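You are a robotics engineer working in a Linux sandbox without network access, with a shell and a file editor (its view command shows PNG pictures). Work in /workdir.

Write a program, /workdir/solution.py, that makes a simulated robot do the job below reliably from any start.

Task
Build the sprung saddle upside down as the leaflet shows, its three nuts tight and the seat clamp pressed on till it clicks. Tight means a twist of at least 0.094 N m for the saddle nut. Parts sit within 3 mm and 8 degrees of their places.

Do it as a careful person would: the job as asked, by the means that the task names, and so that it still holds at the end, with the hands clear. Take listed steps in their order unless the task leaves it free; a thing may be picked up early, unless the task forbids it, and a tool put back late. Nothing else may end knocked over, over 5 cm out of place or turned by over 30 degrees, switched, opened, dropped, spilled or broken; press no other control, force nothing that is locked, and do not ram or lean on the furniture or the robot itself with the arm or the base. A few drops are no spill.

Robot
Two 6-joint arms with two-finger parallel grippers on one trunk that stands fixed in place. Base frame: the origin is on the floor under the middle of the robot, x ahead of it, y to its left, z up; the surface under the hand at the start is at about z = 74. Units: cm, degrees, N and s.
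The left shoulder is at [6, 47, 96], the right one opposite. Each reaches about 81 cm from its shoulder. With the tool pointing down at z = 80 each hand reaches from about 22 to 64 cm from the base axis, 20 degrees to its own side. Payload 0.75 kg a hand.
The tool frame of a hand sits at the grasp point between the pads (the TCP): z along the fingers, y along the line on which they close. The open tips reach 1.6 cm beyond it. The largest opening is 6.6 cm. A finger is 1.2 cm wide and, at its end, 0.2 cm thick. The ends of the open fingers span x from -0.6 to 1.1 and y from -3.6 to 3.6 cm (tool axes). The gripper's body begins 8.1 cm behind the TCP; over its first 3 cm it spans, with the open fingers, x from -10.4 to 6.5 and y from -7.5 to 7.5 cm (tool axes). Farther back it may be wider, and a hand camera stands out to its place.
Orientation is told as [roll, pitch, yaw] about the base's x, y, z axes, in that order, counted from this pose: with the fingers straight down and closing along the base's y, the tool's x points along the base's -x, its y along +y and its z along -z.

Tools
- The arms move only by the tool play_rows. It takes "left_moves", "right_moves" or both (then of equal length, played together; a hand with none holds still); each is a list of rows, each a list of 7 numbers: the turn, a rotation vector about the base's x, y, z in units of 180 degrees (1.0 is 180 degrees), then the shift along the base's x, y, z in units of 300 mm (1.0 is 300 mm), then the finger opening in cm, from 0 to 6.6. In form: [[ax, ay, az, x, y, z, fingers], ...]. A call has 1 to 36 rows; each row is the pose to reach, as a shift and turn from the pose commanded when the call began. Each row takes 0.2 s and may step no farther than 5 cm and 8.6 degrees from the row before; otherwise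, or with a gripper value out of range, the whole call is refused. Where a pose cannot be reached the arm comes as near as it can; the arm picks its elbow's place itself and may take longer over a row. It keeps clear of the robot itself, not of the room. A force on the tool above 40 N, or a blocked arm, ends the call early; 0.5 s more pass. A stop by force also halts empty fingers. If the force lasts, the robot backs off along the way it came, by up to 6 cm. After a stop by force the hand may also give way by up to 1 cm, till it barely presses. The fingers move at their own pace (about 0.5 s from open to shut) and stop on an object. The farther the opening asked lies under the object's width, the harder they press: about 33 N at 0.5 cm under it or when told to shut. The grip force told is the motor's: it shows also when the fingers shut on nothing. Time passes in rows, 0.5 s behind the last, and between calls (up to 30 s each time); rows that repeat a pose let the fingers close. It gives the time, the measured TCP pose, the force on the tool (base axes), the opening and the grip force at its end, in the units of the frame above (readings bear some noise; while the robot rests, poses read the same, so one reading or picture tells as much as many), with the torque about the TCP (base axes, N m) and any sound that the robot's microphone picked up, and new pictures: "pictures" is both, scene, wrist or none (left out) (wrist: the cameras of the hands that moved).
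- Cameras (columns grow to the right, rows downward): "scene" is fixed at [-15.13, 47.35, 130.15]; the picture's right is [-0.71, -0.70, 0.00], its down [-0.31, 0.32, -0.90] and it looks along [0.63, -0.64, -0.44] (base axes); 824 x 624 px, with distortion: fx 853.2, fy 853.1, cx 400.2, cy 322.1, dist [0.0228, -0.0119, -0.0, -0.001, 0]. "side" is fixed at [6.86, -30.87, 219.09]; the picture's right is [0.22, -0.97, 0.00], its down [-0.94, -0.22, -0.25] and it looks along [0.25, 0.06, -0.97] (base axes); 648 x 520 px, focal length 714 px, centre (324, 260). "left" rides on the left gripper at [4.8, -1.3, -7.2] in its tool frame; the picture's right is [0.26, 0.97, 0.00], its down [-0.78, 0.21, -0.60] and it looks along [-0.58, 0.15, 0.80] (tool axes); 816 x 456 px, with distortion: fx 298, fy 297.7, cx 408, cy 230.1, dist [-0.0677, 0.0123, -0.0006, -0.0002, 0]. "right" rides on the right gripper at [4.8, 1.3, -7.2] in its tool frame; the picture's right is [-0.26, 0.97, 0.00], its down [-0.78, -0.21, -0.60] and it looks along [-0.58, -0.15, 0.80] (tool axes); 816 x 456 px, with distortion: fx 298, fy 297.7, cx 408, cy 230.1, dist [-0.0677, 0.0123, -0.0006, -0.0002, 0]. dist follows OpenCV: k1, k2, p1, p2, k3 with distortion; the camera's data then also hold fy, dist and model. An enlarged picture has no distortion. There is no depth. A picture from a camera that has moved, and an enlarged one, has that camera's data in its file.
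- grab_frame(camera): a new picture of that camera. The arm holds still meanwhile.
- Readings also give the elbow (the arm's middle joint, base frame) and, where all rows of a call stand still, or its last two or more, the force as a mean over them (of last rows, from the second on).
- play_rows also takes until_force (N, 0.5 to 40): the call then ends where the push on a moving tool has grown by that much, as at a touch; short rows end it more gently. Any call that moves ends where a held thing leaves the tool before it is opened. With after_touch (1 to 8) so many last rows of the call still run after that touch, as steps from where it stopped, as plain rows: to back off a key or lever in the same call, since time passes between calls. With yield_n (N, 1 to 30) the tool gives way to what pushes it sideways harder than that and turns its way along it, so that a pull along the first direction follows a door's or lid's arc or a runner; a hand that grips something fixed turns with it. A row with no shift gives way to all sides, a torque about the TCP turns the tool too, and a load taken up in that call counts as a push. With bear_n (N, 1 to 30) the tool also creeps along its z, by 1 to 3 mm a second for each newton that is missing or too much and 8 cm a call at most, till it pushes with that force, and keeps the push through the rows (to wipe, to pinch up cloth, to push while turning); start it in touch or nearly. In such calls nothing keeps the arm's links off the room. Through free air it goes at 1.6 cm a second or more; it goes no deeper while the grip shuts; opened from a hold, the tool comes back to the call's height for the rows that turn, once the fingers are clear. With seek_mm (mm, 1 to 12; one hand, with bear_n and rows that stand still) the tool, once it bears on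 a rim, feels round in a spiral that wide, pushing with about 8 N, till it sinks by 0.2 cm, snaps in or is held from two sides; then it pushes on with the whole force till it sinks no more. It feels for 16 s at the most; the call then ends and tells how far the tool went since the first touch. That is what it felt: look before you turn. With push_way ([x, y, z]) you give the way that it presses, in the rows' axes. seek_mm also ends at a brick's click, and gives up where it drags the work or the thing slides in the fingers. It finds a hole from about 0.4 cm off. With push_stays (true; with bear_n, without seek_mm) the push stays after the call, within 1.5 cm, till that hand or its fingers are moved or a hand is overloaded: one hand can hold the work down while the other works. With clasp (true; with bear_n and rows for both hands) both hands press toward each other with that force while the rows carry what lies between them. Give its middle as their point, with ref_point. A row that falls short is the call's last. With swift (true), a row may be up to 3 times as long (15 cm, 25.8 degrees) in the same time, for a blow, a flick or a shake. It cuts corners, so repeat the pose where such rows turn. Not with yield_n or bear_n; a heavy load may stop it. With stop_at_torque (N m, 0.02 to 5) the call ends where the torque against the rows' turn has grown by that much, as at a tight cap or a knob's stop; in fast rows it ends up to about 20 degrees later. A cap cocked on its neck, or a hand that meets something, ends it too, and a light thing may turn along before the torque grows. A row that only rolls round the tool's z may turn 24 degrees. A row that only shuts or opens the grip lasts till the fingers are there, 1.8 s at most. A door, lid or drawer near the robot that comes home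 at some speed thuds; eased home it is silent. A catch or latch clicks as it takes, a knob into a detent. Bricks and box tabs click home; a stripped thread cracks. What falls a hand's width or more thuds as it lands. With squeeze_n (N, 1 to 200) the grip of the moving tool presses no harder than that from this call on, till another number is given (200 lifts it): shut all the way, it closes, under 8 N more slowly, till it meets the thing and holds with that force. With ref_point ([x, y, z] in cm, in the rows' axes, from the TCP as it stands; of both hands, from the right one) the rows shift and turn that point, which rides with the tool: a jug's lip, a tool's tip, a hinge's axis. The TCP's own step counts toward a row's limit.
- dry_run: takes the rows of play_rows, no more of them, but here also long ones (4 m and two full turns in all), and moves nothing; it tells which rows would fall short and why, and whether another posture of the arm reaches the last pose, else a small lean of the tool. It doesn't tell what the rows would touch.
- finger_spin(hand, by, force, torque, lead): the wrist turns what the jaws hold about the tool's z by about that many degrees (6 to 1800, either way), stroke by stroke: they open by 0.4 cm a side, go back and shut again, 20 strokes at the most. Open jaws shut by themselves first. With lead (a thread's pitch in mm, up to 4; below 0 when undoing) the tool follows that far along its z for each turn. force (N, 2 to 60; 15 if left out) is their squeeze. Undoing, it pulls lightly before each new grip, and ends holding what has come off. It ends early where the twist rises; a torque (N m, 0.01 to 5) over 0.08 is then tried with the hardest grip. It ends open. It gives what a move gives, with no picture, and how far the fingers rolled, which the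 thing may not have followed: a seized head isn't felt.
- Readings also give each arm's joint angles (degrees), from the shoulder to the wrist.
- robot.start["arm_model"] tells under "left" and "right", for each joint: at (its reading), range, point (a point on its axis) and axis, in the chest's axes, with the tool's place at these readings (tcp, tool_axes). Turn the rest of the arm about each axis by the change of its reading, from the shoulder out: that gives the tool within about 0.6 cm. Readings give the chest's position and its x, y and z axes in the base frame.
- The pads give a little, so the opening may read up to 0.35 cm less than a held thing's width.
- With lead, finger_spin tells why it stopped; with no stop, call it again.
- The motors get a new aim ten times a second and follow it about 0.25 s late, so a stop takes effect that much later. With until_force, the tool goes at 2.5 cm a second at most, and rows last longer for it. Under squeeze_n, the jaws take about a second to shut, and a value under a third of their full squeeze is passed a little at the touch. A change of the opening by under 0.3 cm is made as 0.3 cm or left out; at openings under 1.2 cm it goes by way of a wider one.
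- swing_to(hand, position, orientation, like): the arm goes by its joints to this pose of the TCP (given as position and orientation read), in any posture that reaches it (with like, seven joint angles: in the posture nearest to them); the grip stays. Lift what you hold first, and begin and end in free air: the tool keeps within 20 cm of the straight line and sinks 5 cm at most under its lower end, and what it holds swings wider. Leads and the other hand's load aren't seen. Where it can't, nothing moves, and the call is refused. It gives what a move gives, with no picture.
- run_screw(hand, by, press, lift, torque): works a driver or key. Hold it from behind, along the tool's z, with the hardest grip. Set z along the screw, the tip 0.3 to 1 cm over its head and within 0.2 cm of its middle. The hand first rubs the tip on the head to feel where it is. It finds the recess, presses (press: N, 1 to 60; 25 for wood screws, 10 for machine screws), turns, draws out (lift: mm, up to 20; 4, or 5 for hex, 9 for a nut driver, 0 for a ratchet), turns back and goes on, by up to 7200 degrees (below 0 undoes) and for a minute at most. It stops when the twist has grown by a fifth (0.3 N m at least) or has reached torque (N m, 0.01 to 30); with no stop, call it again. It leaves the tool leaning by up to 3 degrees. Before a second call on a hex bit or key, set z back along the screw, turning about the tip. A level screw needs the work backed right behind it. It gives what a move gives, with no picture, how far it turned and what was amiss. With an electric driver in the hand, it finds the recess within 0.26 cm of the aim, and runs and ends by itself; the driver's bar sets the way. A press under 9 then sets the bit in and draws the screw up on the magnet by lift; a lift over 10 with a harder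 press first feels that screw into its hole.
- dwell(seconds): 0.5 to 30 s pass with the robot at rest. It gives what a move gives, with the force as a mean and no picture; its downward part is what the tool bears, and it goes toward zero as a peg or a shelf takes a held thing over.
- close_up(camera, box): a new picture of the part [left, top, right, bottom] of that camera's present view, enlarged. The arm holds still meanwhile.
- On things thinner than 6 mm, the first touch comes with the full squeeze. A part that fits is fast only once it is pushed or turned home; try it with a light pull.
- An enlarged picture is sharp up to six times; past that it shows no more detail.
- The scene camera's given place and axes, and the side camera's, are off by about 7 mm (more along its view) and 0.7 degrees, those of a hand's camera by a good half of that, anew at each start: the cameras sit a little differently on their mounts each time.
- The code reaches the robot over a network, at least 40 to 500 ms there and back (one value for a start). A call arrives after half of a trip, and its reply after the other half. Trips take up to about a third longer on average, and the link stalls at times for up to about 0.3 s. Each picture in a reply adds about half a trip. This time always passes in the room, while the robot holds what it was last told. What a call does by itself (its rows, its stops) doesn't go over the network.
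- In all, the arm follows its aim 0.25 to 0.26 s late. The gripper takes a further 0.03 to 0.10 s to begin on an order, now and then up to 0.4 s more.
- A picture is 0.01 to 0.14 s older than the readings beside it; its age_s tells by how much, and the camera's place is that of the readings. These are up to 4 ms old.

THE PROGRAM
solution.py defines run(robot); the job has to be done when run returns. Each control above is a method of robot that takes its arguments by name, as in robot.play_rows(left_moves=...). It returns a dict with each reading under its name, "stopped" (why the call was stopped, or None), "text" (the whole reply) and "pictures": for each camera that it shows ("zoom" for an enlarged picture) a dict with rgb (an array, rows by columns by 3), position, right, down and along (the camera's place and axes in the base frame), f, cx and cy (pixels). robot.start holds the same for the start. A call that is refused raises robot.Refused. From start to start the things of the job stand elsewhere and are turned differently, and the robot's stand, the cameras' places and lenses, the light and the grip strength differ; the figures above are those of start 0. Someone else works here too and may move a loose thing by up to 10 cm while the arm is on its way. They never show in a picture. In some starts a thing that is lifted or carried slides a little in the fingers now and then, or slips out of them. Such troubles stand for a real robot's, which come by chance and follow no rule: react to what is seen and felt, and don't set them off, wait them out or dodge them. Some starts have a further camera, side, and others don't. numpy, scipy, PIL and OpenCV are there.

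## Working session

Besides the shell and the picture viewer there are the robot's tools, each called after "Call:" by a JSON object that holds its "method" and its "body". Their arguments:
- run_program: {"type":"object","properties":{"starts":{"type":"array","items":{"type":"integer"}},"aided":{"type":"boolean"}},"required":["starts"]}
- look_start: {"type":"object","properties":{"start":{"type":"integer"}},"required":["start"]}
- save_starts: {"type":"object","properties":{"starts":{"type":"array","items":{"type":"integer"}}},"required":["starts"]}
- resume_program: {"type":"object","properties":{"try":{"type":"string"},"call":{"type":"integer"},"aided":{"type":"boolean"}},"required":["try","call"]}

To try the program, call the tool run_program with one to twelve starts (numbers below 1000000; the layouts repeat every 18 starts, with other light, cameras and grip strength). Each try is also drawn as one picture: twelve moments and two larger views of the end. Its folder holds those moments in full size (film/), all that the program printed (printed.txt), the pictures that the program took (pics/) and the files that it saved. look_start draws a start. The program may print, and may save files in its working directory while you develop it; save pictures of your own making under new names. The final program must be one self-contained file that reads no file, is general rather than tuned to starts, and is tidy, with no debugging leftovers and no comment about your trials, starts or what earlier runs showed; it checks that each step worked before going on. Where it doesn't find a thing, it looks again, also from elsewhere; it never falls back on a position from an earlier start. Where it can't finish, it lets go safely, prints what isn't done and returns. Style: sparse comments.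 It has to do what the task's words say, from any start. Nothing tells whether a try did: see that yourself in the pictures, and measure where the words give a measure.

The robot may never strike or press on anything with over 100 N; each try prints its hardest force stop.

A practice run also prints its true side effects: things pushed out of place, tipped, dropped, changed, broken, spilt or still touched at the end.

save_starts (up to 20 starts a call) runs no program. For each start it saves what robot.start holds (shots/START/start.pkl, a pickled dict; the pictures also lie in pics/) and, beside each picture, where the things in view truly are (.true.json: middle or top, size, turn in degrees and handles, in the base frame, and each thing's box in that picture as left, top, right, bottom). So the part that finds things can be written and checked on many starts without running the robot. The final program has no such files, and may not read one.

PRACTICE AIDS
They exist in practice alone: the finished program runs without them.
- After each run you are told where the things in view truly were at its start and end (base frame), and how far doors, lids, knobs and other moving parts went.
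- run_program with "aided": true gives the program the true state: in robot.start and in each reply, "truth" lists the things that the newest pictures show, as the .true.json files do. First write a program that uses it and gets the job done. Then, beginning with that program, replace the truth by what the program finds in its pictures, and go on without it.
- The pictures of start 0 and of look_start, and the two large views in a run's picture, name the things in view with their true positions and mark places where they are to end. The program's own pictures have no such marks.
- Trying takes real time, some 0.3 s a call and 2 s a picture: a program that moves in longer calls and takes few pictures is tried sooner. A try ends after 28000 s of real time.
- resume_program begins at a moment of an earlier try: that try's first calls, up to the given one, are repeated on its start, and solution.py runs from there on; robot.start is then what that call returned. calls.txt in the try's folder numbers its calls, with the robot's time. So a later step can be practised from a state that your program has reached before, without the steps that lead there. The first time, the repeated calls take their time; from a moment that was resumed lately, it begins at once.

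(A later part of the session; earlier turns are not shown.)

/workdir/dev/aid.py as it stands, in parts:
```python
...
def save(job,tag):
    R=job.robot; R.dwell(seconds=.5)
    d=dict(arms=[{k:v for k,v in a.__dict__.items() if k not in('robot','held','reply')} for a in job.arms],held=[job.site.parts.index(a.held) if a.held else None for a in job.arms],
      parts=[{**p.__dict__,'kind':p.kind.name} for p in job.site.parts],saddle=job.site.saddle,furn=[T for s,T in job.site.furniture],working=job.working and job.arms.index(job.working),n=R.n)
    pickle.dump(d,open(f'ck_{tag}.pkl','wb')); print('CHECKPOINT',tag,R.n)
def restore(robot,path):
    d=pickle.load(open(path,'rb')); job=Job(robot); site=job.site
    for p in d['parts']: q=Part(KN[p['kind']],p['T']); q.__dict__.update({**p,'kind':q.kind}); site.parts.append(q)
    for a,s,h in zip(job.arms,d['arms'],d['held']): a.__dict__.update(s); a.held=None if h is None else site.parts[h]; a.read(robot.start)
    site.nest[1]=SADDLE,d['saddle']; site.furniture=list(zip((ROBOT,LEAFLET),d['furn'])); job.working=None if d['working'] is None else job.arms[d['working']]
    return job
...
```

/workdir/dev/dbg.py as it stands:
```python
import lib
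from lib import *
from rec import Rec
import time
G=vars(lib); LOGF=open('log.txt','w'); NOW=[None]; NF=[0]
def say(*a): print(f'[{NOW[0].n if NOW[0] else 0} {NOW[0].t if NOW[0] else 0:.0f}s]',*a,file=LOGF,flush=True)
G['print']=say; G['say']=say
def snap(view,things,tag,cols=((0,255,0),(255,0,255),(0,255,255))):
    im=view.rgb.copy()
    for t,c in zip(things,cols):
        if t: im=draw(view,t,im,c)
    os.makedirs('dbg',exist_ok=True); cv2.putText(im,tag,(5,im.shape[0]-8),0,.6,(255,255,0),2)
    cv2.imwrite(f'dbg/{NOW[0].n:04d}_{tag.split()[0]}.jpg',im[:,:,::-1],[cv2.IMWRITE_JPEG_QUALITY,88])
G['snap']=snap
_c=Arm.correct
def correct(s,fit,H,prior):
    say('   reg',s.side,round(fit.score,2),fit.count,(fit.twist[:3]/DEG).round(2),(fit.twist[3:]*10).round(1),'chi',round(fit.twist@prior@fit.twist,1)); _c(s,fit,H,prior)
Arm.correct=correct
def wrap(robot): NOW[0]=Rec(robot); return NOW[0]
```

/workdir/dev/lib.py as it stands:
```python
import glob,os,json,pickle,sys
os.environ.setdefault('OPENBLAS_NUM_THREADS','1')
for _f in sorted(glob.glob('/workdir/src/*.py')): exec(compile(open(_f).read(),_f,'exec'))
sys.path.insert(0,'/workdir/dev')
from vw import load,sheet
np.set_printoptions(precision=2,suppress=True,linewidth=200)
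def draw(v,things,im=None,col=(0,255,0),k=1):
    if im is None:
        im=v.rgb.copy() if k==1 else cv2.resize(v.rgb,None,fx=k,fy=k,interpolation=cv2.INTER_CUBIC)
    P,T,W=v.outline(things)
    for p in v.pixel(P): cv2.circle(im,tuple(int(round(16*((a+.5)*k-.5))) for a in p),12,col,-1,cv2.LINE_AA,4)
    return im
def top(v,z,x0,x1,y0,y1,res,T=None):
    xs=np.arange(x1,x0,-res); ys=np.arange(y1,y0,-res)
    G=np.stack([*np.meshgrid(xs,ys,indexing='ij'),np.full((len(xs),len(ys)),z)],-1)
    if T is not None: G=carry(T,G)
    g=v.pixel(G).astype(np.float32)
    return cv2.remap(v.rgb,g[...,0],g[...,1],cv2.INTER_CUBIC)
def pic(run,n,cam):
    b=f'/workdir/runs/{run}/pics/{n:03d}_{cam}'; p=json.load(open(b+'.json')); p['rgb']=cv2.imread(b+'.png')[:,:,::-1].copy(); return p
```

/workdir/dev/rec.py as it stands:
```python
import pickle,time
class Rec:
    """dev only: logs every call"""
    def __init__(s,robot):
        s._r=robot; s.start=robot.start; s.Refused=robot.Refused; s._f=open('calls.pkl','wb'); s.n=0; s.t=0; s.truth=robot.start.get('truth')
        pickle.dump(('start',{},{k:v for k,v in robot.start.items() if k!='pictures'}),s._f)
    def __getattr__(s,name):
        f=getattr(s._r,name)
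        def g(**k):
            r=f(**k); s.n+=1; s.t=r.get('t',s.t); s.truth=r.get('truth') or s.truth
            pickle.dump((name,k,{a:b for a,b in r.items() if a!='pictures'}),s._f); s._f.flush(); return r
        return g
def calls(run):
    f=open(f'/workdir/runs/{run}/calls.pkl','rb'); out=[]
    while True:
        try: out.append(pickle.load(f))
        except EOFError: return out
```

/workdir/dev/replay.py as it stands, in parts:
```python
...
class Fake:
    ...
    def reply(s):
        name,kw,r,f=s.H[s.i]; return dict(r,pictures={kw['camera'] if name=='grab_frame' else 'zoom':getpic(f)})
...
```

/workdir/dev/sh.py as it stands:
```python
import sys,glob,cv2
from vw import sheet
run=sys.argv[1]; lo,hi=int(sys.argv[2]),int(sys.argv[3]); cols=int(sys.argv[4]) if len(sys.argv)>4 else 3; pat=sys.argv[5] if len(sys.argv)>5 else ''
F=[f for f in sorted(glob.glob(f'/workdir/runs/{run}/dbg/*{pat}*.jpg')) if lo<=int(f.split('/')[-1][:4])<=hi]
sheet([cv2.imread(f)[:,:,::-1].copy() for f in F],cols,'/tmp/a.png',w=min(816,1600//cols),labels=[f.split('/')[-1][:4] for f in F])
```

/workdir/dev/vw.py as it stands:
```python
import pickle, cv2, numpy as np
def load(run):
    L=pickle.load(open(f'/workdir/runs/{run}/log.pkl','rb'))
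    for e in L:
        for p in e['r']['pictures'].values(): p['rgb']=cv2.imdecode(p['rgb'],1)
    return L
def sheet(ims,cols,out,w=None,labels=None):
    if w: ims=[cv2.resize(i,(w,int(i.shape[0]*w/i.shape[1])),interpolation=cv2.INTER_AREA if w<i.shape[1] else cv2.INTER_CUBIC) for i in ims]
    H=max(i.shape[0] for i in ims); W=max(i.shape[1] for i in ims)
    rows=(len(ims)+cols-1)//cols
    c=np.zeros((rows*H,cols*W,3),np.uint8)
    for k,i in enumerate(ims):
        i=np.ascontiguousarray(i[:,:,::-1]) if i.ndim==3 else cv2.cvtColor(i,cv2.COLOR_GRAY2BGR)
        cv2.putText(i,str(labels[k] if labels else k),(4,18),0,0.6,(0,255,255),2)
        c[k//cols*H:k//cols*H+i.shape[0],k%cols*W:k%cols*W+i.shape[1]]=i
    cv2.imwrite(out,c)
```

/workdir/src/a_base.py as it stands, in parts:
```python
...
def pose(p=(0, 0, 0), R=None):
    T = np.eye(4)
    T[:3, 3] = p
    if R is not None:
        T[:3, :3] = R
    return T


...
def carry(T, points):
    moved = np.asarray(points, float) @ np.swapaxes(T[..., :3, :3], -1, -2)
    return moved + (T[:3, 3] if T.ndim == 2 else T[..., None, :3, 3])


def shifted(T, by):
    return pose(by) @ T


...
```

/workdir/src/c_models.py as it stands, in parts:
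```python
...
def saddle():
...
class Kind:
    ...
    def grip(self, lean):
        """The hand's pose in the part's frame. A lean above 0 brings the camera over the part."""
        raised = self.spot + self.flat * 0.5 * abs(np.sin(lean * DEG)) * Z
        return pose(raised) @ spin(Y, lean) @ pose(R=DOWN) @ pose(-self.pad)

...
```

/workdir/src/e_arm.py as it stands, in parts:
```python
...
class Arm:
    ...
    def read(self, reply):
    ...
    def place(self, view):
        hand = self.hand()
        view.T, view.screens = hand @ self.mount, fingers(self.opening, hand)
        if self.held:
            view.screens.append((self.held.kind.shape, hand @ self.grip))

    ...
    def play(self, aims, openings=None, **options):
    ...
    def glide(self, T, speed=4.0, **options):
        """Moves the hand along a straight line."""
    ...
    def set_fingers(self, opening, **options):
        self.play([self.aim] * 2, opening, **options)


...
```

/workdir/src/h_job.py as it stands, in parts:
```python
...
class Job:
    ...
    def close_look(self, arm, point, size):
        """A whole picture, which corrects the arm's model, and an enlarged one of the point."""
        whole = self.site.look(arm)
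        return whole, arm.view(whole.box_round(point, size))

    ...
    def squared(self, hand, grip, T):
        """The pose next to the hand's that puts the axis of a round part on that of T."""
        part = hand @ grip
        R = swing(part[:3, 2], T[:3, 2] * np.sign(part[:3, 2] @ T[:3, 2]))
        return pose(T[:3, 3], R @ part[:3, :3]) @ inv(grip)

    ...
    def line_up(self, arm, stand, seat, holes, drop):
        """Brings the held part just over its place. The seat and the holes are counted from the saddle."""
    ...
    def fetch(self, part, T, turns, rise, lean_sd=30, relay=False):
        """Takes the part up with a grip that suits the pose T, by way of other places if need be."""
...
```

```bash
cd /workdir; tail -30 runs/012_start11/log.txt; echo ------; tail -40 runs/012_start13/log.txt
```

```text
[291 491s] shut 5.03 32.8 [ 0.33 -0.09  0.07]
[293 493s]    reg right 0.61 604 [-0.01 -0.02 -0.06] [0.2 0.1 0.2] chi 0.9
[294 493s] grip rail frame 0.75 [ 0.28 -0.99  0.06  0.51 -0.12 -0.24] 5.03
[296 499s]    reg right 0.57 570 [ 0.01 -0.02  0.02] [ 0.2  0.3 -0. ] chi 0.5
[297 499s] grip rail frame 0.67 [ 0.25  0.03  0.02  0.03 -0.    0.02] 5.03
[297 499s]    saddle 0.68 684 [-0.01  0.01 -0.    1.89 -0.63 -0.02]
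[305 514s] above False [ 0.46  1.69 11.37  0.75  1.69 10.9   0.67  1.4  10.74]
[306 514s]    reg right 0.73 563 [-0.01  0.    0.01] [0. 0. 0.] chi 0.1
[307 514s] grip rail frame 0.67 [ 0.06 -1.86 -0.    0.01 -0.02  0.07] 5.03
[307 514s]    saddle 0.71 675 [-0.    0.02  0.06  0.1  -0.02 -0.03]
[315 528s] above False [-0.23  0.54  4.43 -0.05  0.54  4.42 -0.2   0.3   4.75]
[316 530s] in 0.8 [ 5.05  0.49  8.53  5.44  0.5   8.9   5.97 -0.13  4.85] [7.1, 5.1, 6.6]
[317 532s] in 1.6 [ 6.11  1.18 16.11  5.13  1.21 13.32  6.26  3.29 11.31] [-0.1, -1.8, 3.9]
[318 532s]    reg right 0.7 511 [ 0.04 -0.01  0.04] [ 0.1  0.3 -0.2] chi 1.0
[319 532s] grip rail frame 0.56 [ 1.73 -1.13 -0.18 -0.07  0.17 -0.07] 5.03
[322 537s]    reg right 0.69 617 [-0.    0.   -0.01] [-0.   0.1  0.1] chi 0.2
[323 537s] seat 0.24 [-1.07  1.57 -0.6  -0.13  0.34  0.44]
[324 540s] CHECKPOINT frame 324
[324 540s] Traceback (most recent call last):
  File "solution.py", line 10, in run
    put(job,WASHER,'right',84.9); save(job,'w1'); put(job,WASHER,'left',84.9,relay=True); save(job,'w2')
    ~~~^^^^^^^^^^^^^^^^^^^^^^^^^
  File "/workdir/dev/aid.py", line 45, in put
    arm,stand=job.fetch(part,site.saddle@seat,kind.turns,drop+1,**k)
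              ~~~~~~~~~^^^^^^^^^^^^^^^^^^^^^^^^^^^^^^^^^^^^^^^^^^^^^
  File "/workdir/src/h_job.py", line 211, in fetch
    raise Trouble(f"no way to bring the {part.kind.name}")
lib.Trouble: no way to bring the washer

[324 540s] cpu 14.453547239
------
[74 125s]    reg left 0.69 488 [ 0.01 -0.01  0.  ] [-0.   0.2 -0. ] chi 0.6
[75 125s] grip cushion 0.72 [-0.12 -0.07 -0.02 -0.1   0.09  0.25] 3.72
[75 125s]    saddle 0.63 507 [-0.01 -0.01  0.05 -0.05  0.1   0.02]
[81 133s] above True [-0.04 -0.05  2.64]
[82 135s] in 0.8 [ 0.56 -0.15  1.21] [0.7, 0.4, -1.7]
[83 137s] in 2.5 [-0.03  0.31  0.57] [-4.1, 4.7, -2.5]
[84 140s] in 5 [-0.5   0.42 -3.91] [-1.2, 2.2, -2.2]
[85 142s] in 7.4 [-0.43  1.64 -2.72] [3.8, -5.0, -1.4]
[87 142s] grip cushion 0.51 [-0.26 -0.16  0.17 -0.07  0.01  0.13] 3.74
[90 146s]    reg left 0.46 384 [0.05 0.07 0.06] [ 0.3  0.8 -0.5] chi 3.3
[91 146s] seat 0.55 [-0.19 -0.29  0.01 -0.46  0.87 -0.67]
[91 146s] PLAN spring [12.9 16.4 77.4] left 9 10.5 [-8.   8.  77.4]
[93 150s]    reg left 0.56 329 [ 0.02  0.02 -0.02] [-0.3  0.1 -0.3] chi 0.4
[94 150s] sight spring 0.65 [12.95 16.27 77.42] True
[98 156s] at True [ 0.11 -0.15 -0.11]
[100 159s] shut 3.53 13.0 [-0.25  0.16  0.17]
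[102 161s]    reg left 0.58 305 [-0.04  0.02 -0.01] [-0.3 -0.4  0. ] chi 1.3
[103 161s] grip spring 0.65 [ 0.05 -0.49 -0.07 -0.29  0.23  0.52] 3.53
[105 166s]    reg left 0.53 364 [-0.08  0.16 -0.06] [-0.9 -0.5  0.1] chi 2.1
[106 166s] grip spring 0.64 [0.01 0.12 0.02 0.09 0.02 0.03] 3.53
[111 172s]    reg left 0.55 625 [ 0.   -0.02 -0.07] [-0.2 -0.1 -0.1] chi 0.6
[112 172s] sight spring 0.57 [-7.88  8.24 77.45] True
[112 172s] PLAN spring [-7.88  8.24 77.45] right 7 1.3 goal
[115 182s]    reg right 0.54 448 [-0.1   0.09 -0.05] [ 0.  -0.2 -0.3] chi 1.0
[116 182s] sight spring 0.02 [-7.78  8.19 77.41] True
[116 182s] Traceback (most recent call last):
  File "solution.py", line 8, in run
    for kind,stud,z in((CUSHION,'right',78.9),(CUSHION,'left',78.9),(SPRING,'right',81.8),(SPRING,'left',81.8),(SPACER,'nose',80.0)): put(job,kind,stud,z)
                                                                                                                                      ~~~^^^^^^^^^^^^^^^^^
  File "/workdir/dev/aid.py", line 45, in put
    arm,stand=job.fetch(part,site.saddle@seat,kind.turns,drop+1,**k)
              ~~~~~~~~~^^^^^^^^^^^^^^^^^^^^^^^^^^^^^^^^^^^^^^^^^^^^^
  File "/workdir/src/h_job.py", line 214, in fetch
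    self.pick(arm, part, source.hands[lean, source.costs[k, lean].argmin()], part.kind.grips[lean])
    ~~~~~~~~~^^^^^^^^^^^^^^^^^^^^^^^^^^^^^^^^^^^^^^^^^^^^^^^^^^^^^^^^^^^^^^^^^^^^^^^^^^^^^^^^^^^^^^
  File "/workdir/src/h_job.py", line 116, in pick
    raise Trouble(f"the {kind.name} is not where it was")
lib.Trouble: the spring is not where it was

[116 182s] cpu 8.714931138
```

```bash
cd /workdir; sed -n '/PLAN rail/,/shut/p' runs/012_start11/log.txt; cat > dev/c1.py <<'E'
from lib import *
from rec import calls
run,lo,hi,side=sys.argv[1],int(sys.argv[2]),int(sys.argv[3]),sys.argv[4]
C=calls(run)
for i in range(lo,hi+1):
    name,kw,r=C[i]
    rows=kw.get(side+'_moves')
    print(i,name,f"{r.get('t',0):.1f}",len(rows) if rows else '',r.get(side+'_position'),r.get(side+'_orientation'),r.get(side+'_ft_force'),r.get(side+'_joint angles'),r.get(side+'_opening'),r.get('stopped') or '')
E
python dev/c1.py 012_start11 294 320 right; python dev/sh.py 012_start11 294 323 3; ls runs/012_start13/dbg | tail -3
```

```text
[280 473s] PLAN rail frame [ -0.9  -24.03  75.5 ] right 2 1.8 goal
[282 477s]    reg right 0.58 702 [ 0.01 -0.03 -0.08] [0.2 0.3 0.2] chi 0.9
[283 477s] sight rail frame 0.7 [ -0.89 -24.09  75.64] False
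[289 488s] at True [-0.24 -0.35  0.86]
[291 491s] shut 5.03 32.8 [ 0.33 -0.09  0.07]
294 close_up 0.0  None None None None None 
295 play_rows 499.4 20 [48.65, -10.59, 89.15] [2.6, -14.7, -1.6] [-3.0, -4.0, -2.6] [43.5, 37.1, 0.0, 68.1, -9.5, 62.8, 48.2] 5.03 
296 grab_frame 0.0  None None None None None 
297 close_up 0.0  None None None None None 
298 play_rows 502.3 5 [49.01, -10.74, 87.79] [2.6, -14.8, -1.7] [-0.5, 0.3, -1.4] [43.1, 38.3, 0.0, 68.7, -9.7, 61.0, 48.3] 5.03 
299 play_rows 503.9 4 [48.82, -10.52, 87.7] [2.4, -15.0, -1.1] [-1.9, -3.3, -3.3] [43.5, 38.2, 0.0, 69.0, -10.0, 60.7, 48.2] 5.03 
300 play_rows 505.5 4 [48.78, -10.51, 87.72] [3.0, -14.7, -1.7] [-0.5, -1.3, -2.8] [43.3, 38.1, 0.0, 69.2, -9.4, 60.5, 48.3] 5.03 
301 play_rows 507.2 4 [48.78, -10.42, 88.08] [2.8, -15.1, -1.2] [-4.0, -4.3, -3.0] [43.5, 37.9, 0.0, 68.9, -9.7, 60.8, 48.1] 5.03 
302 play_rows 508.9 4 [48.91, -10.6, 88.01] [3.1, -15.2, -1.8] [-1.5, -1.9, -2.6] [43.3, 37.8, 0.0, 69.2, -9.7, 60.4, 48.5] 5.03 
303 play_rows 510.7 4 [48.79, -10.46, 87.99] [2.9, -15.0, -0.8] [-3.5, -2.5, -3.2] [43.4, 37.8, 0.0, 69.2, -9.5, 60.4, 47.6] 5.03 
304 play_rows 512.4 4 [48.78, -10.56, 87.8] [3.0, -15.1, -1.6] [-2.9, -1.9, -3.4] [43.4, 37.8, 0.0, 69.6, -9.8, 60.1, 48.6] 5.03 
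305 play_rows 514.0 4 [49.05, -10.23, 88.73] [3.8, -15.9, -1.4] [1.4, 1.4, -1.3] [43.4, 37.3, 0.0, 68.8, -9.6, 60.1, 48.1] 5.03 
306 grab_frame 0.0  None None None None None 
307 close_up 0.0  None None None None None 
308 play_rows 516.7 4 [49.0, -10.39, 87.88] [3.1, -13.2, -1.1] [5.1, 5.0, -0.8] [42.8, 39.1, 0.0, 66.7, -7.7, 62.6, 46.4] 5.03 
309 play_rows 518.3 4 [49.16, -10.36, 87.99] [3.2, -13.6, -1.8] [2.1, 2.2, -0.9] [42.8, 39.1, 0.0, 66.6, -8.0, 62.5, 47.1] 5.03 
310 play_rows 520.0 4 [48.89, -10.49, 88.12] [2.6, -12.7, -1.0] [-3.4, -4.7, -2.7] [42.8, 39.1, 0.0, 66.2, -7.6, 63.9, 46.2] 5.03 
311 play_rows 521.5 4 [48.94, -10.54, 87.84] [3.2, -13.6, -1.3] [-3.4, -3.7, -3.1] [42.8, 38.6, 0.0, 67.8, -8.0, 61.8, 46.8] 5.03 
312 play_rows 523.1 4 [49.11, -10.35, 87.9] [3.8, -14.0, -1.8] [-2.4, -1.7, -3.1] [42.8, 38.6, 0.0, 67.8, -8.0, 61.1, 47.2] 5.03 
313 play_rows 524.8 4 [48.94, -10.53, 88.01] [3.1, -13.5, -1.0] [-5.0, -4.4, -2.7] [42.8, 38.6, 0.0, 67.5, -8.0, 62.2, 46.4] 5.03 
314 play_rows 526.4 4 [49.11, -10.5, 87.98] [3.4, -14.0, -1.8] [-4.3, -4.6, -3.3] [42.8, 38.6, 0.0, 67.6, -8.4, 61.6, 47.4] 5.03 
315 play_rows 528.0 4 [49.05, -10.35, 88.08] [3.6, -13.8, -1.3] [-4.5, -3.9, -3.8] [42.9, 38.6, 0.0, 67.4, -7.9, 61.8, 46.7] 5.03 
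316 play_rows 530.1 6 [49.54, -10.36, 87.53] [3.4, -15.3, -1.2] [7.1, 5.1, 6.6] [42.9, 39.1, 0.0, 67.9, -9.3, 59.9, 47.3] 5.03 
317 play_rows 532.4 7 [49.59, -10.25, 87.37] [5.0, -15.1, -2.3] [-0.1, -1.8, 3.9] [42.5, 38.8, 0.0, 68.7, -8.1, 58.4, 47.5] 5.03 
318 grab_frame 0.0  None None None None None 
319 close_up 0.0  None None None None None 
320 play_rows 534.9 2 [49.41, -10.18, 87.31] [4.8, -15.0, -2.2] [1.9, 2.0, 1.8] [42.8, 38.8, 0.0, 68.8, -8.3, 58.5, 47.7] 6.26 
0106_grip.jpg
0112_sight.jpg
0116_sight.jpg
```

View /tmp/a.png

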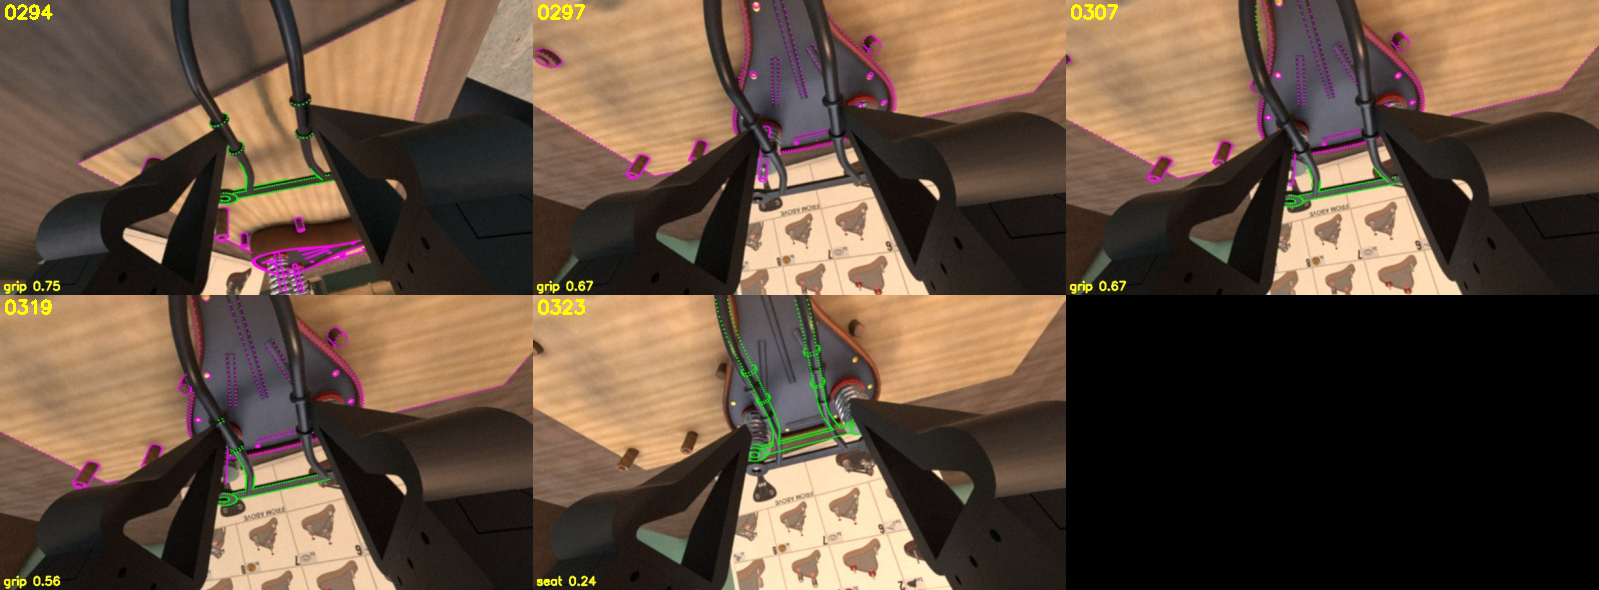

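```bash
cd /workdir; cat > solution.py <<'E'
import sys,traceback; sys.path.insert(0,'/workdir/dev')
from dbg import *
import aid; from aid import *
aid.print=say
def run(robot):
    robot=wrap(robot); job=restore(robot,'/workdir/runs/012_start0/ck_w1.pkl'); site=job.site
    try:
        part=min((p for p in site.parts if p.kind is NUT and not p.fitted),key=lambda p:p.place[1]); S=STUDS['right']
        seat=pose((*S[:2],85.32)); holes=np.array([[*S[:2],85.0]]); drop=1.1
        NUT.pad[0]=0.1; NUT.grips=np.array([NUT.grip(l) for l in (0,12,25,-12,-25)])
        arm,stand=job.fetch(part,site.saddle@seat,ANY_WAY,2,lean_sd=4)
        hand,points=job.line_up(arm,stand,seat,holes,drop)
        save(job,'nut')
        def tell(tag): 
            say(tag,(carry(arm.hand(),points)-carry(hand,points)).ravel()*10,arm.q/DEG,arm.opening); say('     ',arm.reply['text'][:900])
        def pic(tag):
            whole,close=job.close_look(arm,S-0.4*Z,4); snap(close,[[] ,site.nest],tag)
        arm.glide(shifted(hand,(drop-0.15)*Z),2.5,learn=False); tell('down'); pic('down')
        arm.play([arm.aim]*5,bear_n=3); tell('bear'); pic('bear')
        for by in (120,360,720):
            arm.read(robot.finger_spin(hand=arm.side,by=by,lead=1.25,torque=0.12)); tell('spin'); arm.held=None; pic('spin')
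    except Exception: say(traceback.format_exc())
    say('cpu',time.process_time())
E
tail -3 runs/012_start0/calls.txt; sed -n 278,281p runs/012_start0/calls.txt
```

```text
277 438.3 s grab_frame
278 438.8 s close_up
279 440.3 s dwell
278 438.8 s close_up
279 440.3 s dwell
```

Call:
{"method": "resume_program", "body": {"try": "012_start0", "call": 279}}

```text
start 0: the program ran to its end; ended at 617 s after 33 calls; force stops 0; side effects: none; picture: runs/013_start0/film.png
truly, at the start (base frame, cm): spring cushion middle [56.8, 17.6, 74.4], turned 20.0 degrees; coil spring middle [37.9, 12.9, 76.5], turned 81.0 degrees; saddle washer middle [41.0, 7.0, 75.8], turned -90.0 degrees; spring cushion middle [46.1, -0.2, 75.3], turned 178.0 degrees; coil spring middle [53.6, -2.2, 77.4], turned -112.0 degrees; saddle washer middle [41.0, 1.5, 75.8], turned -90.0 degrees; nose spacer middle [29.6, 1.1, 76.4], turned 64.0 degrees; rail frame middle [43.1, -55.3, 75.2], turned -15.0 degrees; saddle nut middle [34.0, 7.0, 76.0], turned -90.0 degrees; saddle nut middle [34.0, 1.5, 76.0], turned -90.0 degrees; saddle nut middle [34.0, -4.0, 76.0], turned -90.0 degrees; seat clamp middle [38.4, -37.5, 76.3], turned 100.0 degrees; saddle top middle [44.1, -21.0, 80.5], turned -90.0 degrees; saddle board middle [44.5, -22.0, 76.4], turned -90.0 degrees
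truly, at the end (base frame, cm): spring cushion middle [51.6, -15.3, 78.9], turned -31.0 degrees; coil spring middle [51.6, -15.4, 81.8], turned 15.0 degrees; saddle washer middle [41.0, 7.0, 75.8], turned -90.0 degrees; spring cushion middle [51.6, -26.9, 78.9], turned -177.0 degrees; coil spring middle [51.6, -26.9, 81.8], turned -105.0 degrees; saddle washer middle [51.6, -26.9, 84.9], turned -115.0 degrees; nose spacer middle [35.6, -21.1, 80.0], turned 74.0 degrees; rail frame middle [43.6, -21.1, 83.2], turned -90.0 degrees; saddle nut middle [34.0, 7.0, 76.0], turned -90.0 degrees; saddle nut middle [34.0, 1.5, 76.0], turned -90.0 degrees; saddle nut middle [51.6, -26.9, 85.7], turned 43.0 degrees; seat clamp middle [38.5, -37.7, 76.4], turned 100.0 degrees; saddle top middle [44.0, -21.1, 80.5], turned -90.0 degrees; saddle board middle [44.5, -22.0, 76.4], turned -90.0 degrees; saddle leaflet middle [75.2, -13.7, 87.3], turned -82.0 degrees
```

```bash
cd /workdir; cat runs/013_start0/log.txt; python dev/sh.py 013_start0 0 99 3
```

```text
[0 0s] PLAN nut [-10.5  18.   76. ] right 0 1.1 goal
[2 444s]    reg right 0.69 215 [-0.05 -0.01 -0.02] [-0.  -0.2  0.3] chi 1.5
[3 444s] sight nut 0.69 [-10.53  18.06  76.07] False
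[5 449s] at True [ 0.18  0.18 -0.27]
[7 452s] shut 1.24 13.5 [-0.08  0.02  0.1 ]
[9 455s]    reg right 0.72 207 [-0.01  0.02 -0.05] [-0. -0. -0.] chi 0.3
[10 455s] grip nut 0.56 [-0.28 -0.1  -0.21 -1.07  0.01 -0.18] 1.24
[12 460s]    reg right 0.78 490 [ 0.01 -0.04  0.07] [0.2 0.4 0.2] chi 1.1
[13 460s] grip nut 0.79 [ 0.25 -0.58  0.07  0.14  0.03 -0.33] 1.24
[13 460s]    saddle 0.7 265 [-0.01  0.    0.13  0.09 -0.    0.01]
[14 462s] above True [0.76 0.21 6.25]
[15 462s]    reg right 0.77 434 [-0.01 -0.    0.01] [ 0.1 -0.1 -0. ] chi 0.2
[16 462s] grip nut 0.72 [-0.25  0.05 -0.17  0.02  0.02 -0.04] 1.24
[16 462s]    saddle 0.72 205 [-0.    0.01 -0.1   0.04  0.12  0.  ]
[17 465s] above True [ 0.05 -0.35  2.87]
[18 466s] CHECKPOINT nut 18
[19 468s] down [0.34 0.23 8.97] [24.18 36.26 71.63 -1.99 75.33 23.3 ] 1.24
[19 468s]       t: 468.1
left_position: [27.98, 47.97, 106.11]
left_orientation: [0.0, -0.2, 0.1]
left_ft_force: [-0.9, -0.2, 0.3]
left_wrist_torque: [0.03, 0.0, 0.0]
left_opening: 5.26
left_finger_force: 0.1
left_joint angles: [-2.5, -26.4, 0.0, 115.3, 0.0, 91.0, -2.5]
left_elbow: [-2.01, 46.59, 125.5]
right_position: [51.87, -27.12, 87.51]
right_orientation: [-3.0, 2.2, 1.4]
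right_ft_force: [-2.3, -0.3, -1.6]
right_wrist_torque: [0.09, -0.13, 0.02]
right_opening: 1.24
right_finger_force: 13.1
right_joint angles: [24.2, 36.3, 0.0, 71.6, -2.0, 75.3, 23.3]
right_elbow: [26.6, -37.7, 116.69]
right joints allow a turn about the tool's z of: [150.0, -190.0]
chest position: [0.0, -0.0, 96.02]
chest axes: [[1.0, 0.0, 0.0], [0.0, 1.0, 0.0], [0.0, 0.0, 1.0]]
[20 468s]    reg right 0.71 411 [-0.01  0.    0.01] [-0.  -0.1 -0. ] chi 0.3
[22 471s] bear [1.83 0.63 7.19] [24.16 36.23 72.04 -2.02 74.37 23.32] 1.26
[22 471s]       t: 471.0
left_position: [27.98, 47.97, 106.11]
left_orientation: [0.0, -0.2, 0.1]
left_ft_force: [0.0, 0.0, 0.1]
left_mean force: [0.11, 0.0, -0.05]
left_wrist_torque: [-0.04, -0.01, -0.05]
left_opening: 5.26
left_finger_force: 0.1
left_joint angles: [-2.5, -26.4, 0.0, 115.3, 0.0, 91.0, -2.5]
left_elbow: [-2.01, 46.59, 125.5]
right_position: [52.0, -27.09, 87.32]
right_orientation: [-2.8, 1.6, 1.4]
right_ft_force: [2.9, 1.8, 9.5]
right_mean force: [0.81, 0.52, 4.28]
right_wrist_torque: [-0.06, 0.2, 0.0]
right_opening: 1.26
right_finger_force: 13.4
right_joint angles: [24.2, 36.2, 0.0, 72.0, -2.0, 74.4, 23.3]
right_elbow: [26.6, -37.8, 116.69]
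right joints allow a turn about the tool's z of: [150.0, -190.0]
chest position: [-0.02, -0.0, 96.02]
chest axes: [[1.0, 0.0, 0.0002], [0.0, 1.0, 0.0], [-0.0002, 0.0, 1.0]]
[23 471s]    reg right 0.72 395 [ 0.   -0.01  0.  ] [ 0.1 -0.1  0. ] chi 0.5
[25 480s] spin [ 2.08 -1.28  5.17] [ 24.19  35.74  73.32  -2.12  73.15 143.23] 2.14
[25 480s]       t: 479.5
left_position: [27.98, 47.97, 106.11]
left_orientation: [0.0, -0.2, 0.1]
left_ft_force: [-0.1, 0.2, -0.1]
left_mean force: [0.21, 0.14, -0.05]
left_wrist_torque: [-0.01, 0.01, 0.03]
left_opening: 5.26
left_finger_force: 0.0
left_joint angles: [-2.5, -26.4, 0.0, 115.3, 0.0, 91.0, -2.5]
left_elbow: [-2.01, 46.59, 125.5]
right_position: [51.86, -27.16, 87.12]
right_orientation: [0.3, -3.0, -118.4]
right_ft_force: [3.3, 1.0, 1.3]
right_mean force: [3.44, 1.26, 2.39]
right_wrist_torque: [-0.01, 0.18, 0.0]
right_opening: 2.14
right_finger_force: 0.0
right_joint angles: [24.2, 35.8, 0.0, 73.3, -2.1, 73.1, 143.2]
right_elbow: [26.39, -37.8, 116.91]
chest position: [0.0, -0.0, 96.02]
chest axes: [[1.0, 0.0, 0.0], [0.0, 1.0, 0.0], [0.0, 0.0, 1.0]]
fingers rolled: 120.0
strokes: 2
[26 480s]    reg right 0.63 514 [-0.05 -0.09 -0.01] [ 1.2 -0.7  0. ] chi 10.1
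[28 552s] spin [-0.17 -1.21 11.23] [ 24.12  35.61  72.32  -1.95  74.96 154.14] 6.14
[28 552s]       t: 551.6
left_position: [27.98, 47.97, 106.12]
left_orientation: [0.0, -0.2, 0.0]
left_ft_force: [-0.2, 0.2, 0.0]
left_mean force: [-0.01, -0.17, -0.02]
left_wrist_torque: [0.01, 0.0, 0.05]
left_opening: 5.26
left_finger_force: 0.1
left_joint angles: [-2.5, -26.4, 0.0, 115.3, 0.0, 91.0, -2.5]
left_elbow: [-2.01, 46.59, 125.5]
right_position: [51.77, -27.21, 87.74]
right_orientation: [0.4, -3.4, -129.5]
right_ft_force: [-1.3, -0.3, -0.9]
right_mean force: [-1.25, -0.46, -0.42]
right_wrist_torque: [-0.07, 0.01, -0.01]
right_opening: 6.14
right_finger_force: 0.2
right_joint angles: [24.1, 35.7, 0.0, 72.3, -2.0, 74.9, 154.1]
right_elbow: [26.4, -37.9, 116.91]
chest position: [0.0, -0.0, 96.02]
chest axes: [[1.0, 0.0, 0.0], [0.0, 1.0, 0.0], [0.0, 0.0, 1.0]]
fingers rolled: 262.0
strokes: 6
[29 552s]    reg right 0.62 529 [ 0.01  0.03 -0.01] [-0.   0.1  0.1] chi 0.9
[31 616s] spin [-1.51 -1.35  8.85] [ 24.21  35.62  72.77  -2.04  74.62 161.3 ] 2.11
[31 616s]       t: 615.9
left_position: [27.98, 47.97, 106.12]
left_orientation: [0.0, -0.2, 0.0]
left_ft_force: [0.4, 0.0, -0.1]
left_mean force: [0.05, 0.1, 0.05]
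left_wrist_torque: [0.0, 0.04, -0.01]
left_opening: 5.26
left_finger_force: 0.1
left_joint angles: [-2.5, -26.4, 0.0, 115.3, 0.0, 91.0, -2.5]
left_elbow: [-2.01, 46.59, 125.5]
right_position: [51.65, -27.21, 87.51]
right_orientation: [0.9, -3.5, -136.5]
right_ft_force: [-0.3, 0.0, -0.1]
right_mean force: [-0.86, -0.34, -0.22]
right_wrist_torque: [-0.01, 0.09, -0.04]
right_opening: 2.11
right_finger_force: 0.1
right_joint angles: [24.2, 35.7, 0.0, 72.8, -2.0, 74.6, 161.3]
right_elbow: [26.39, -37.79, 116.9]
chest position: [0.0, -0.0, 96.02]
chest axes: [[1.0, 0.0, 0.0], [0.0, 1.0, 0.0], [0.0, 0.0, 1.0]]
fingers rolled: 511.0
strokes: 7
[32 616s]    reg right 0.61 515 [-0.01  0.01  0.01] [0.1 0.1 0. ] chi 1.1
[33 616s] cpu 1.801453859
```

View /tmp/a.png

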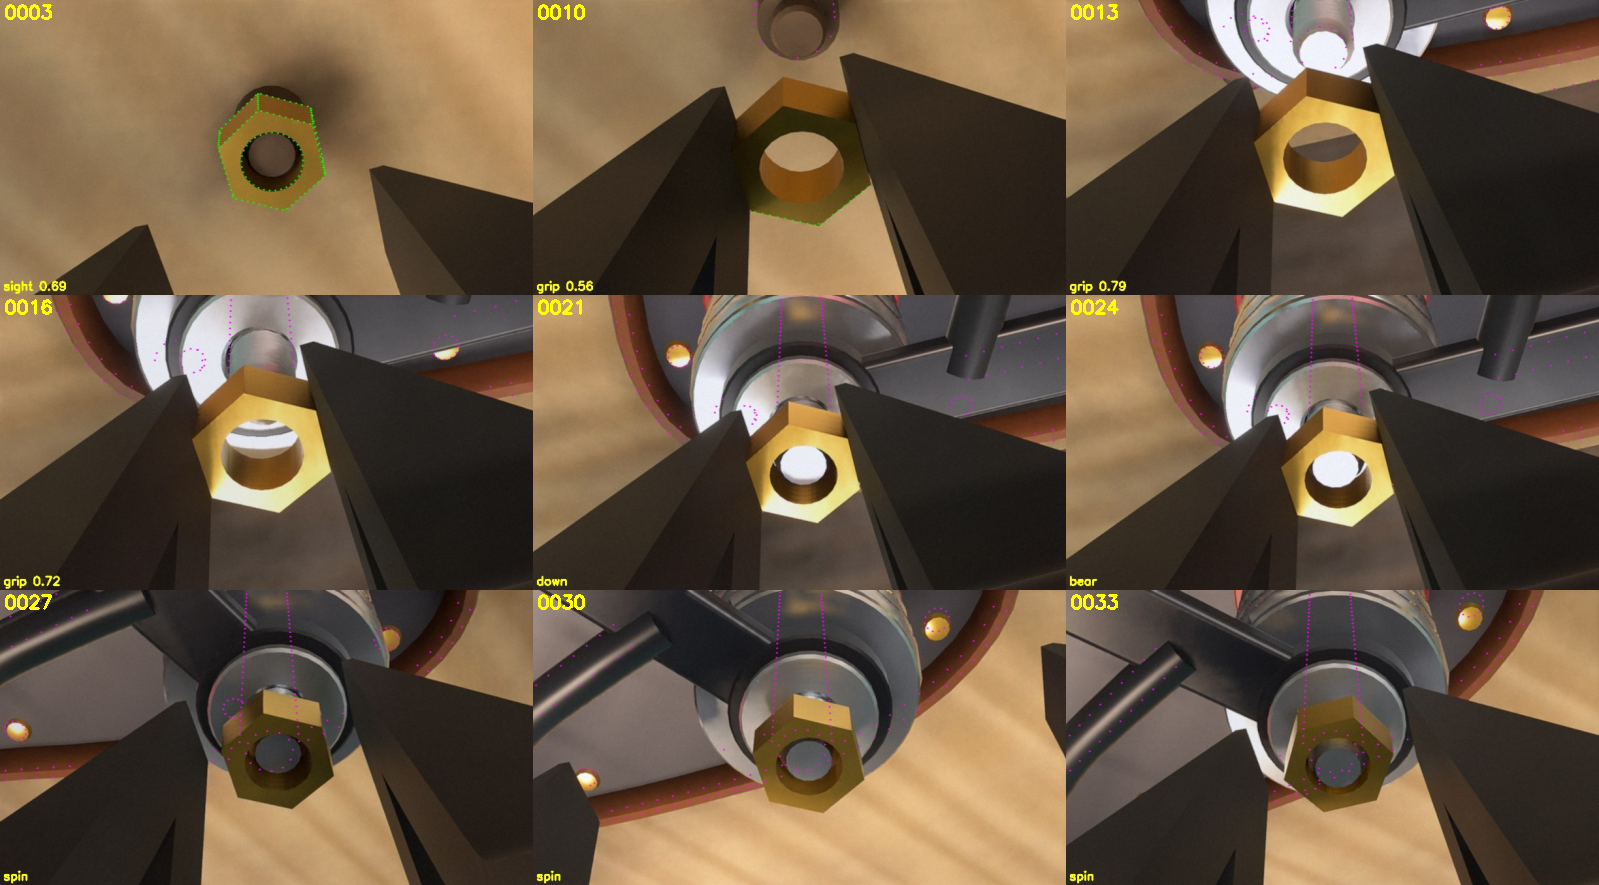

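```bash
cd /workdir; python - <<'E'
import sys; sys.path.insert(0,'dev')
from rec import calls
C=calls('013_start0')
for i,(n,k,r) in enumerate(C):
    if n=='finger_spin' or 'bear_n' in k:
        print(i,n,{a:b for a,b in k.items() if 'moves' not in a}); print({a:b for a,b in r.items() if not a.startswith(('left','right_j','right_e','chest','text'))}); print(r['text'].split('chest axes')[1]); print()
E
ls runs/013_start0 runs/013_start0/film; tail -12 runs/013_start0/calls.txt
```

```text
22 play_rows {'bear_n': 3}
{'stopped': None, 't': 471.0, 'right_position': [52.0, -27.09, 87.32], 'right_orientation': [-2.8, 1.6, 1.4], 'right_ft_force': [2.9, 1.8, 9.5], 'right_mean force': [0.81, 0.52, 4.28], 'right_wrist_torque': [-0.06, 0.2, 0.0], 'right_opening': 1.26, 'right_finger_force': 13.4, "right joints allow a turn about the tool's z of": [150.0, -190.0]}
: [[1.0, 0.0, 0.0002], [0.0, 1.0, 0.0], [-0.0002, 0.0, 1.0]]

25 finger_spin {'hand': 'right', 'by': 120, 'lead': 1.25, 'torque': 0.12}
{'stopped': None, 't': 479.5, 'right_position': [51.86, -27.16, 87.12], 'right_orientation': [0.3, -3.0, -118.4], 'right_ft_force': [3.3, 1.0, 1.3], 'right_mean force': [3.44, 1.26, 2.39], 'right_wrist_torque': [-0.01, 0.18, 0.0], 'right_opening': 2.14, 'right_finger_force': 0.0, 'fingers rolled': 120.0, 'strokes': 2}
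: [[1.0, 0.0, 0.0], [0.0, 1.0, 0.0], [0.0, 0.0, 1.0]]
fingers rolled: 120.0
strokes: 2

28 finger_spin {'hand': 'right', 'by': 360, 'lead': 1.25, 'torque': 0.12}
{'stopped': None, 't': 551.6, 'right_position': [51.77, -27.21, 87.74], 'right_orientation': [0.4, -3.4, -129.5], 'right_ft_force': [-1.3, -0.3, -0.9], 'right_mean force': [-1.25, -0.46, -0.42], 'right_wrist_torque': [-0.07, 0.01, -0.01], 'right_opening': 6.14, 'right_finger_force': 0.2, 'fingers rolled': 262.0, 'strokes': 6}
: [[1.0, 0.0, 0.0], [0.0, 1.0, 0.0], [0.0, 0.0, 1.0]]
fingers rolled: 262.0
strokes: 6

31 finger_spin {'hand': 'right', 'by': 720, 'lead': 1.25, 'torque': 0.12}
{'stopped': None, 't': 615.9, 'right_position': [51.65, -27.21, 87.51], 'right_orientation': [0.9, -3.5, -136.5], 'right_ft_force': [-0.3, 0.0, -0.1], 'right_mean force': [-0.86, -0.34, -0.22], 'right_wrist_torque': [-0.01, 0.09, -0.04], 'right_opening': 2.11, 'right_finger_force': 0.1, 'fingers rolled': 511.0, 'strokes': 7}
: [[1.0, 0.0, 0.0], [0.0, 1.0, 0.0], [0.0, 0.0, 1.0]]
fingers rolled: 511.0
strokes: 7

runs/013_start0:
calls.pkl
calls.txt
ck_nut.pkl
dbg
film
film.png
log.txt
pics
printed.txt
solution.py

runs/013_start0/film:
00_0s.png
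01_25s.png
02_51s.png
03_78s.png
04_106s.png
05_132s.png
06_180s.png
07_226s.png
08_281s.png
09_351s.png
10_434s.png
11_617s.png
301 471.0 s play_rows
302 471.3 s grab_frame
303 471.8 s close_up
304 479.5 s finger_spin
305 479.8 s grab_frame
306 480.3 s close_up
307 551.6 s finger_spin
308 551.9 s grab_frame
309 552.5 s close_up
310 615.9 s finger_spin
311 616.2 s grab_frame
312 616.7 s close_up
```

```bash
cd /workdir; cat > solution.py <<'E'
import sys,traceback; sys.path.insert(0,'/workdir/dev')
from dbg import *
import aid; from aid import *
aid.print=say
def run(robot):
    robot=wrap(robot); job=restore(robot,'/workdir/runs/013_start0/ck_nut.pkl'); site=job.site; arm=job.right; part=arm.held
    try:
        S=carry(site.saddle,STUDS['right']); seat=pose((*S[:2],85.32))
        def tell(tag): 
            r=arm.reply; H=arm.hand()
            say(tag,'axis',(carry(H,[0,0,1.4])-seat[:3,3])*10,'q6',round(arm.q[5]/DEG,2),round(arm.aim[5]/DEG,2),arm.opening,r['right_finger_force'],r['right_ft_force'],r['right_wrist_torque'],r['stopped'],r['text'].split('chest axes')[1].partition('\n')[2])
            if robot.truth: say('      ',[{k:v for k,v in t.items() if k not in('box',)} for t in robot.truth if 'nut' in t['name'] and t['centre'][2]>80])
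        def pic(tag):
            whole,close=job.close_look(arm,S-0.4*Z,4); snap(close,[[] ,site.nest],tag)
        def roll(to,step=23,**k):
            a=arm.aim.copy(); b=a.copy(); b[5]=to*DEG; n=int(abs(b[5]-a[5])/DEG/step)+1
            try: arm.play(list(np.linspace(a,b,n+1)[1:]),**k)
            except Trouble: pass
        hand=job.squared(arm.hand(),arm.grip,seat); tell('start')
        arm.glide(shifted(hand,0.6*Z),2.5,learn=False); tell('down'); pic('down')
        roll(60,8); tell('slow'); roll(150); tell('fast'); pic('first')
        z=6.5
        for k in range(9):
            arm.set_fingers(2.2); arm.held=None; tell('open'); pic('open')
            q6=arm.q[5]/DEG; back=q6-60*int((q6+160)/60)
            roll(back); tell('back')
            z=max(z-1.04,0.5); H=arm.hand(); arm.glide(shifted(H,seat[:3,3]+z/10*Z-carry(H,[0,0,1.4]))); tell('fix')
            arm.set_fingers(0,squeeze_n=20); tell('shut')
            roll(back+300,stop_at_torque=0.1); tell('turn')
            if arm.reply['stopped']: break
        save(job,'seated'); pic('seated')
        arm.set_fingers(0,squeeze_n=200); tell('hard')
        for k in range(14):
            roll(arm.aim[5]/DEG+3); tell('step')
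        pic('end'); arm.set_fingers(2.4); pic('end')
    except Exception: say(traceback.format_exc())
    say('cpu',time.process_time())
E
sed -n 297p runs/013_start0/calls.txt
```

```text
297 466.3 s dwell
```

Call:
{"method": "resume_program", "body": {"try": "013_start0", "call": 297, "aided": true}}

```text
start 0: the program ran to its end; ended at 587 s after 79 calls; force stops 0; side effects: none; picture: runs/014_start0/film.png
truly, at the start (base frame, cm): spring cushion middle [56.8, 17.6, 74.4], turned 20.0 degrees; coil spring middle [37.9, 12.9, 76.5], turned 81.0 degrees; saddle washer middle [41.0, 7.0, 75.8], turned -90.0 degrees; spring cushion middle [46.1, -0.2, 75.3], turned 178.0 degrees; coil spring middle [53.6, -2.2, 77.4], turned -112.0 degrees; saddle washer middle [41.0, 1.5, 75.8], turned -90.0 degrees; nose spacer middle [29.6, 1.1, 76.4], turned 64.0 degrees; rail frame middle [43.1, -55.3, 75.2], turned -15.0 degrees; saddle nut middle [34.0, 7.0, 76.0], turned -90.0 degrees; saddle nut middle [34.0, 1.5, 76.0], turned -90.0 degrees; saddle nut middle [34.0, -4.0, 76.0], turned -90.0 degrees; seat clamp middle [38.4, -37.5, 76.3], turned 100.0 degrees; saddle top middle [44.1, -21.0, 80.5], turned -90.0 degrees; saddle board middle [44.5, -22.0, 76.4], turned -90.0 degrees
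truly, at the end (base frame, cm): spring cushion middle [52.2, -15.8, 78.9], turned -33.0 degrees; coil spring middle [52.2, -15.8, 81.8], turned 13.0 degrees; saddle washer middle [41.0, 7.0, 75.8], turned -90.0 degrees; spring cushion middle [51.7, -27.4, 78.9], turned -179.0 degrees; coil spring middle [51.7, -27.4, 81.8], turned -108.0 degrees; saddle washer middle [51.7, -27.4, 84.9], turned -119.0 degrees; nose spacer middle [36.0, -20.9, 80.0], turned 72.0 degrees; rail frame middle [44.0, -21.3, 83.2], turned -92.0 degrees; saddle nut middle [34.0, 7.0, 76.0], turned -90.0 degrees; saddle nut middle [34.0, 1.5, 76.0], turned -90.0 degrees; saddle nut middle [51.7, -27.4, 85.3], turned -174.0 degrees; seat clamp middle [37.9, -37.6, 76.4], turned 101.0 degrees; saddle top middle [44.4, -21.3, 80.5], turned -93.0 degrees; saddle board middle [44.5, -22.1, 76.4], turned -90.0 degrees; saddle leaflet middle [75.2, -13.7, 87.3], turned -82.0 degrees
```

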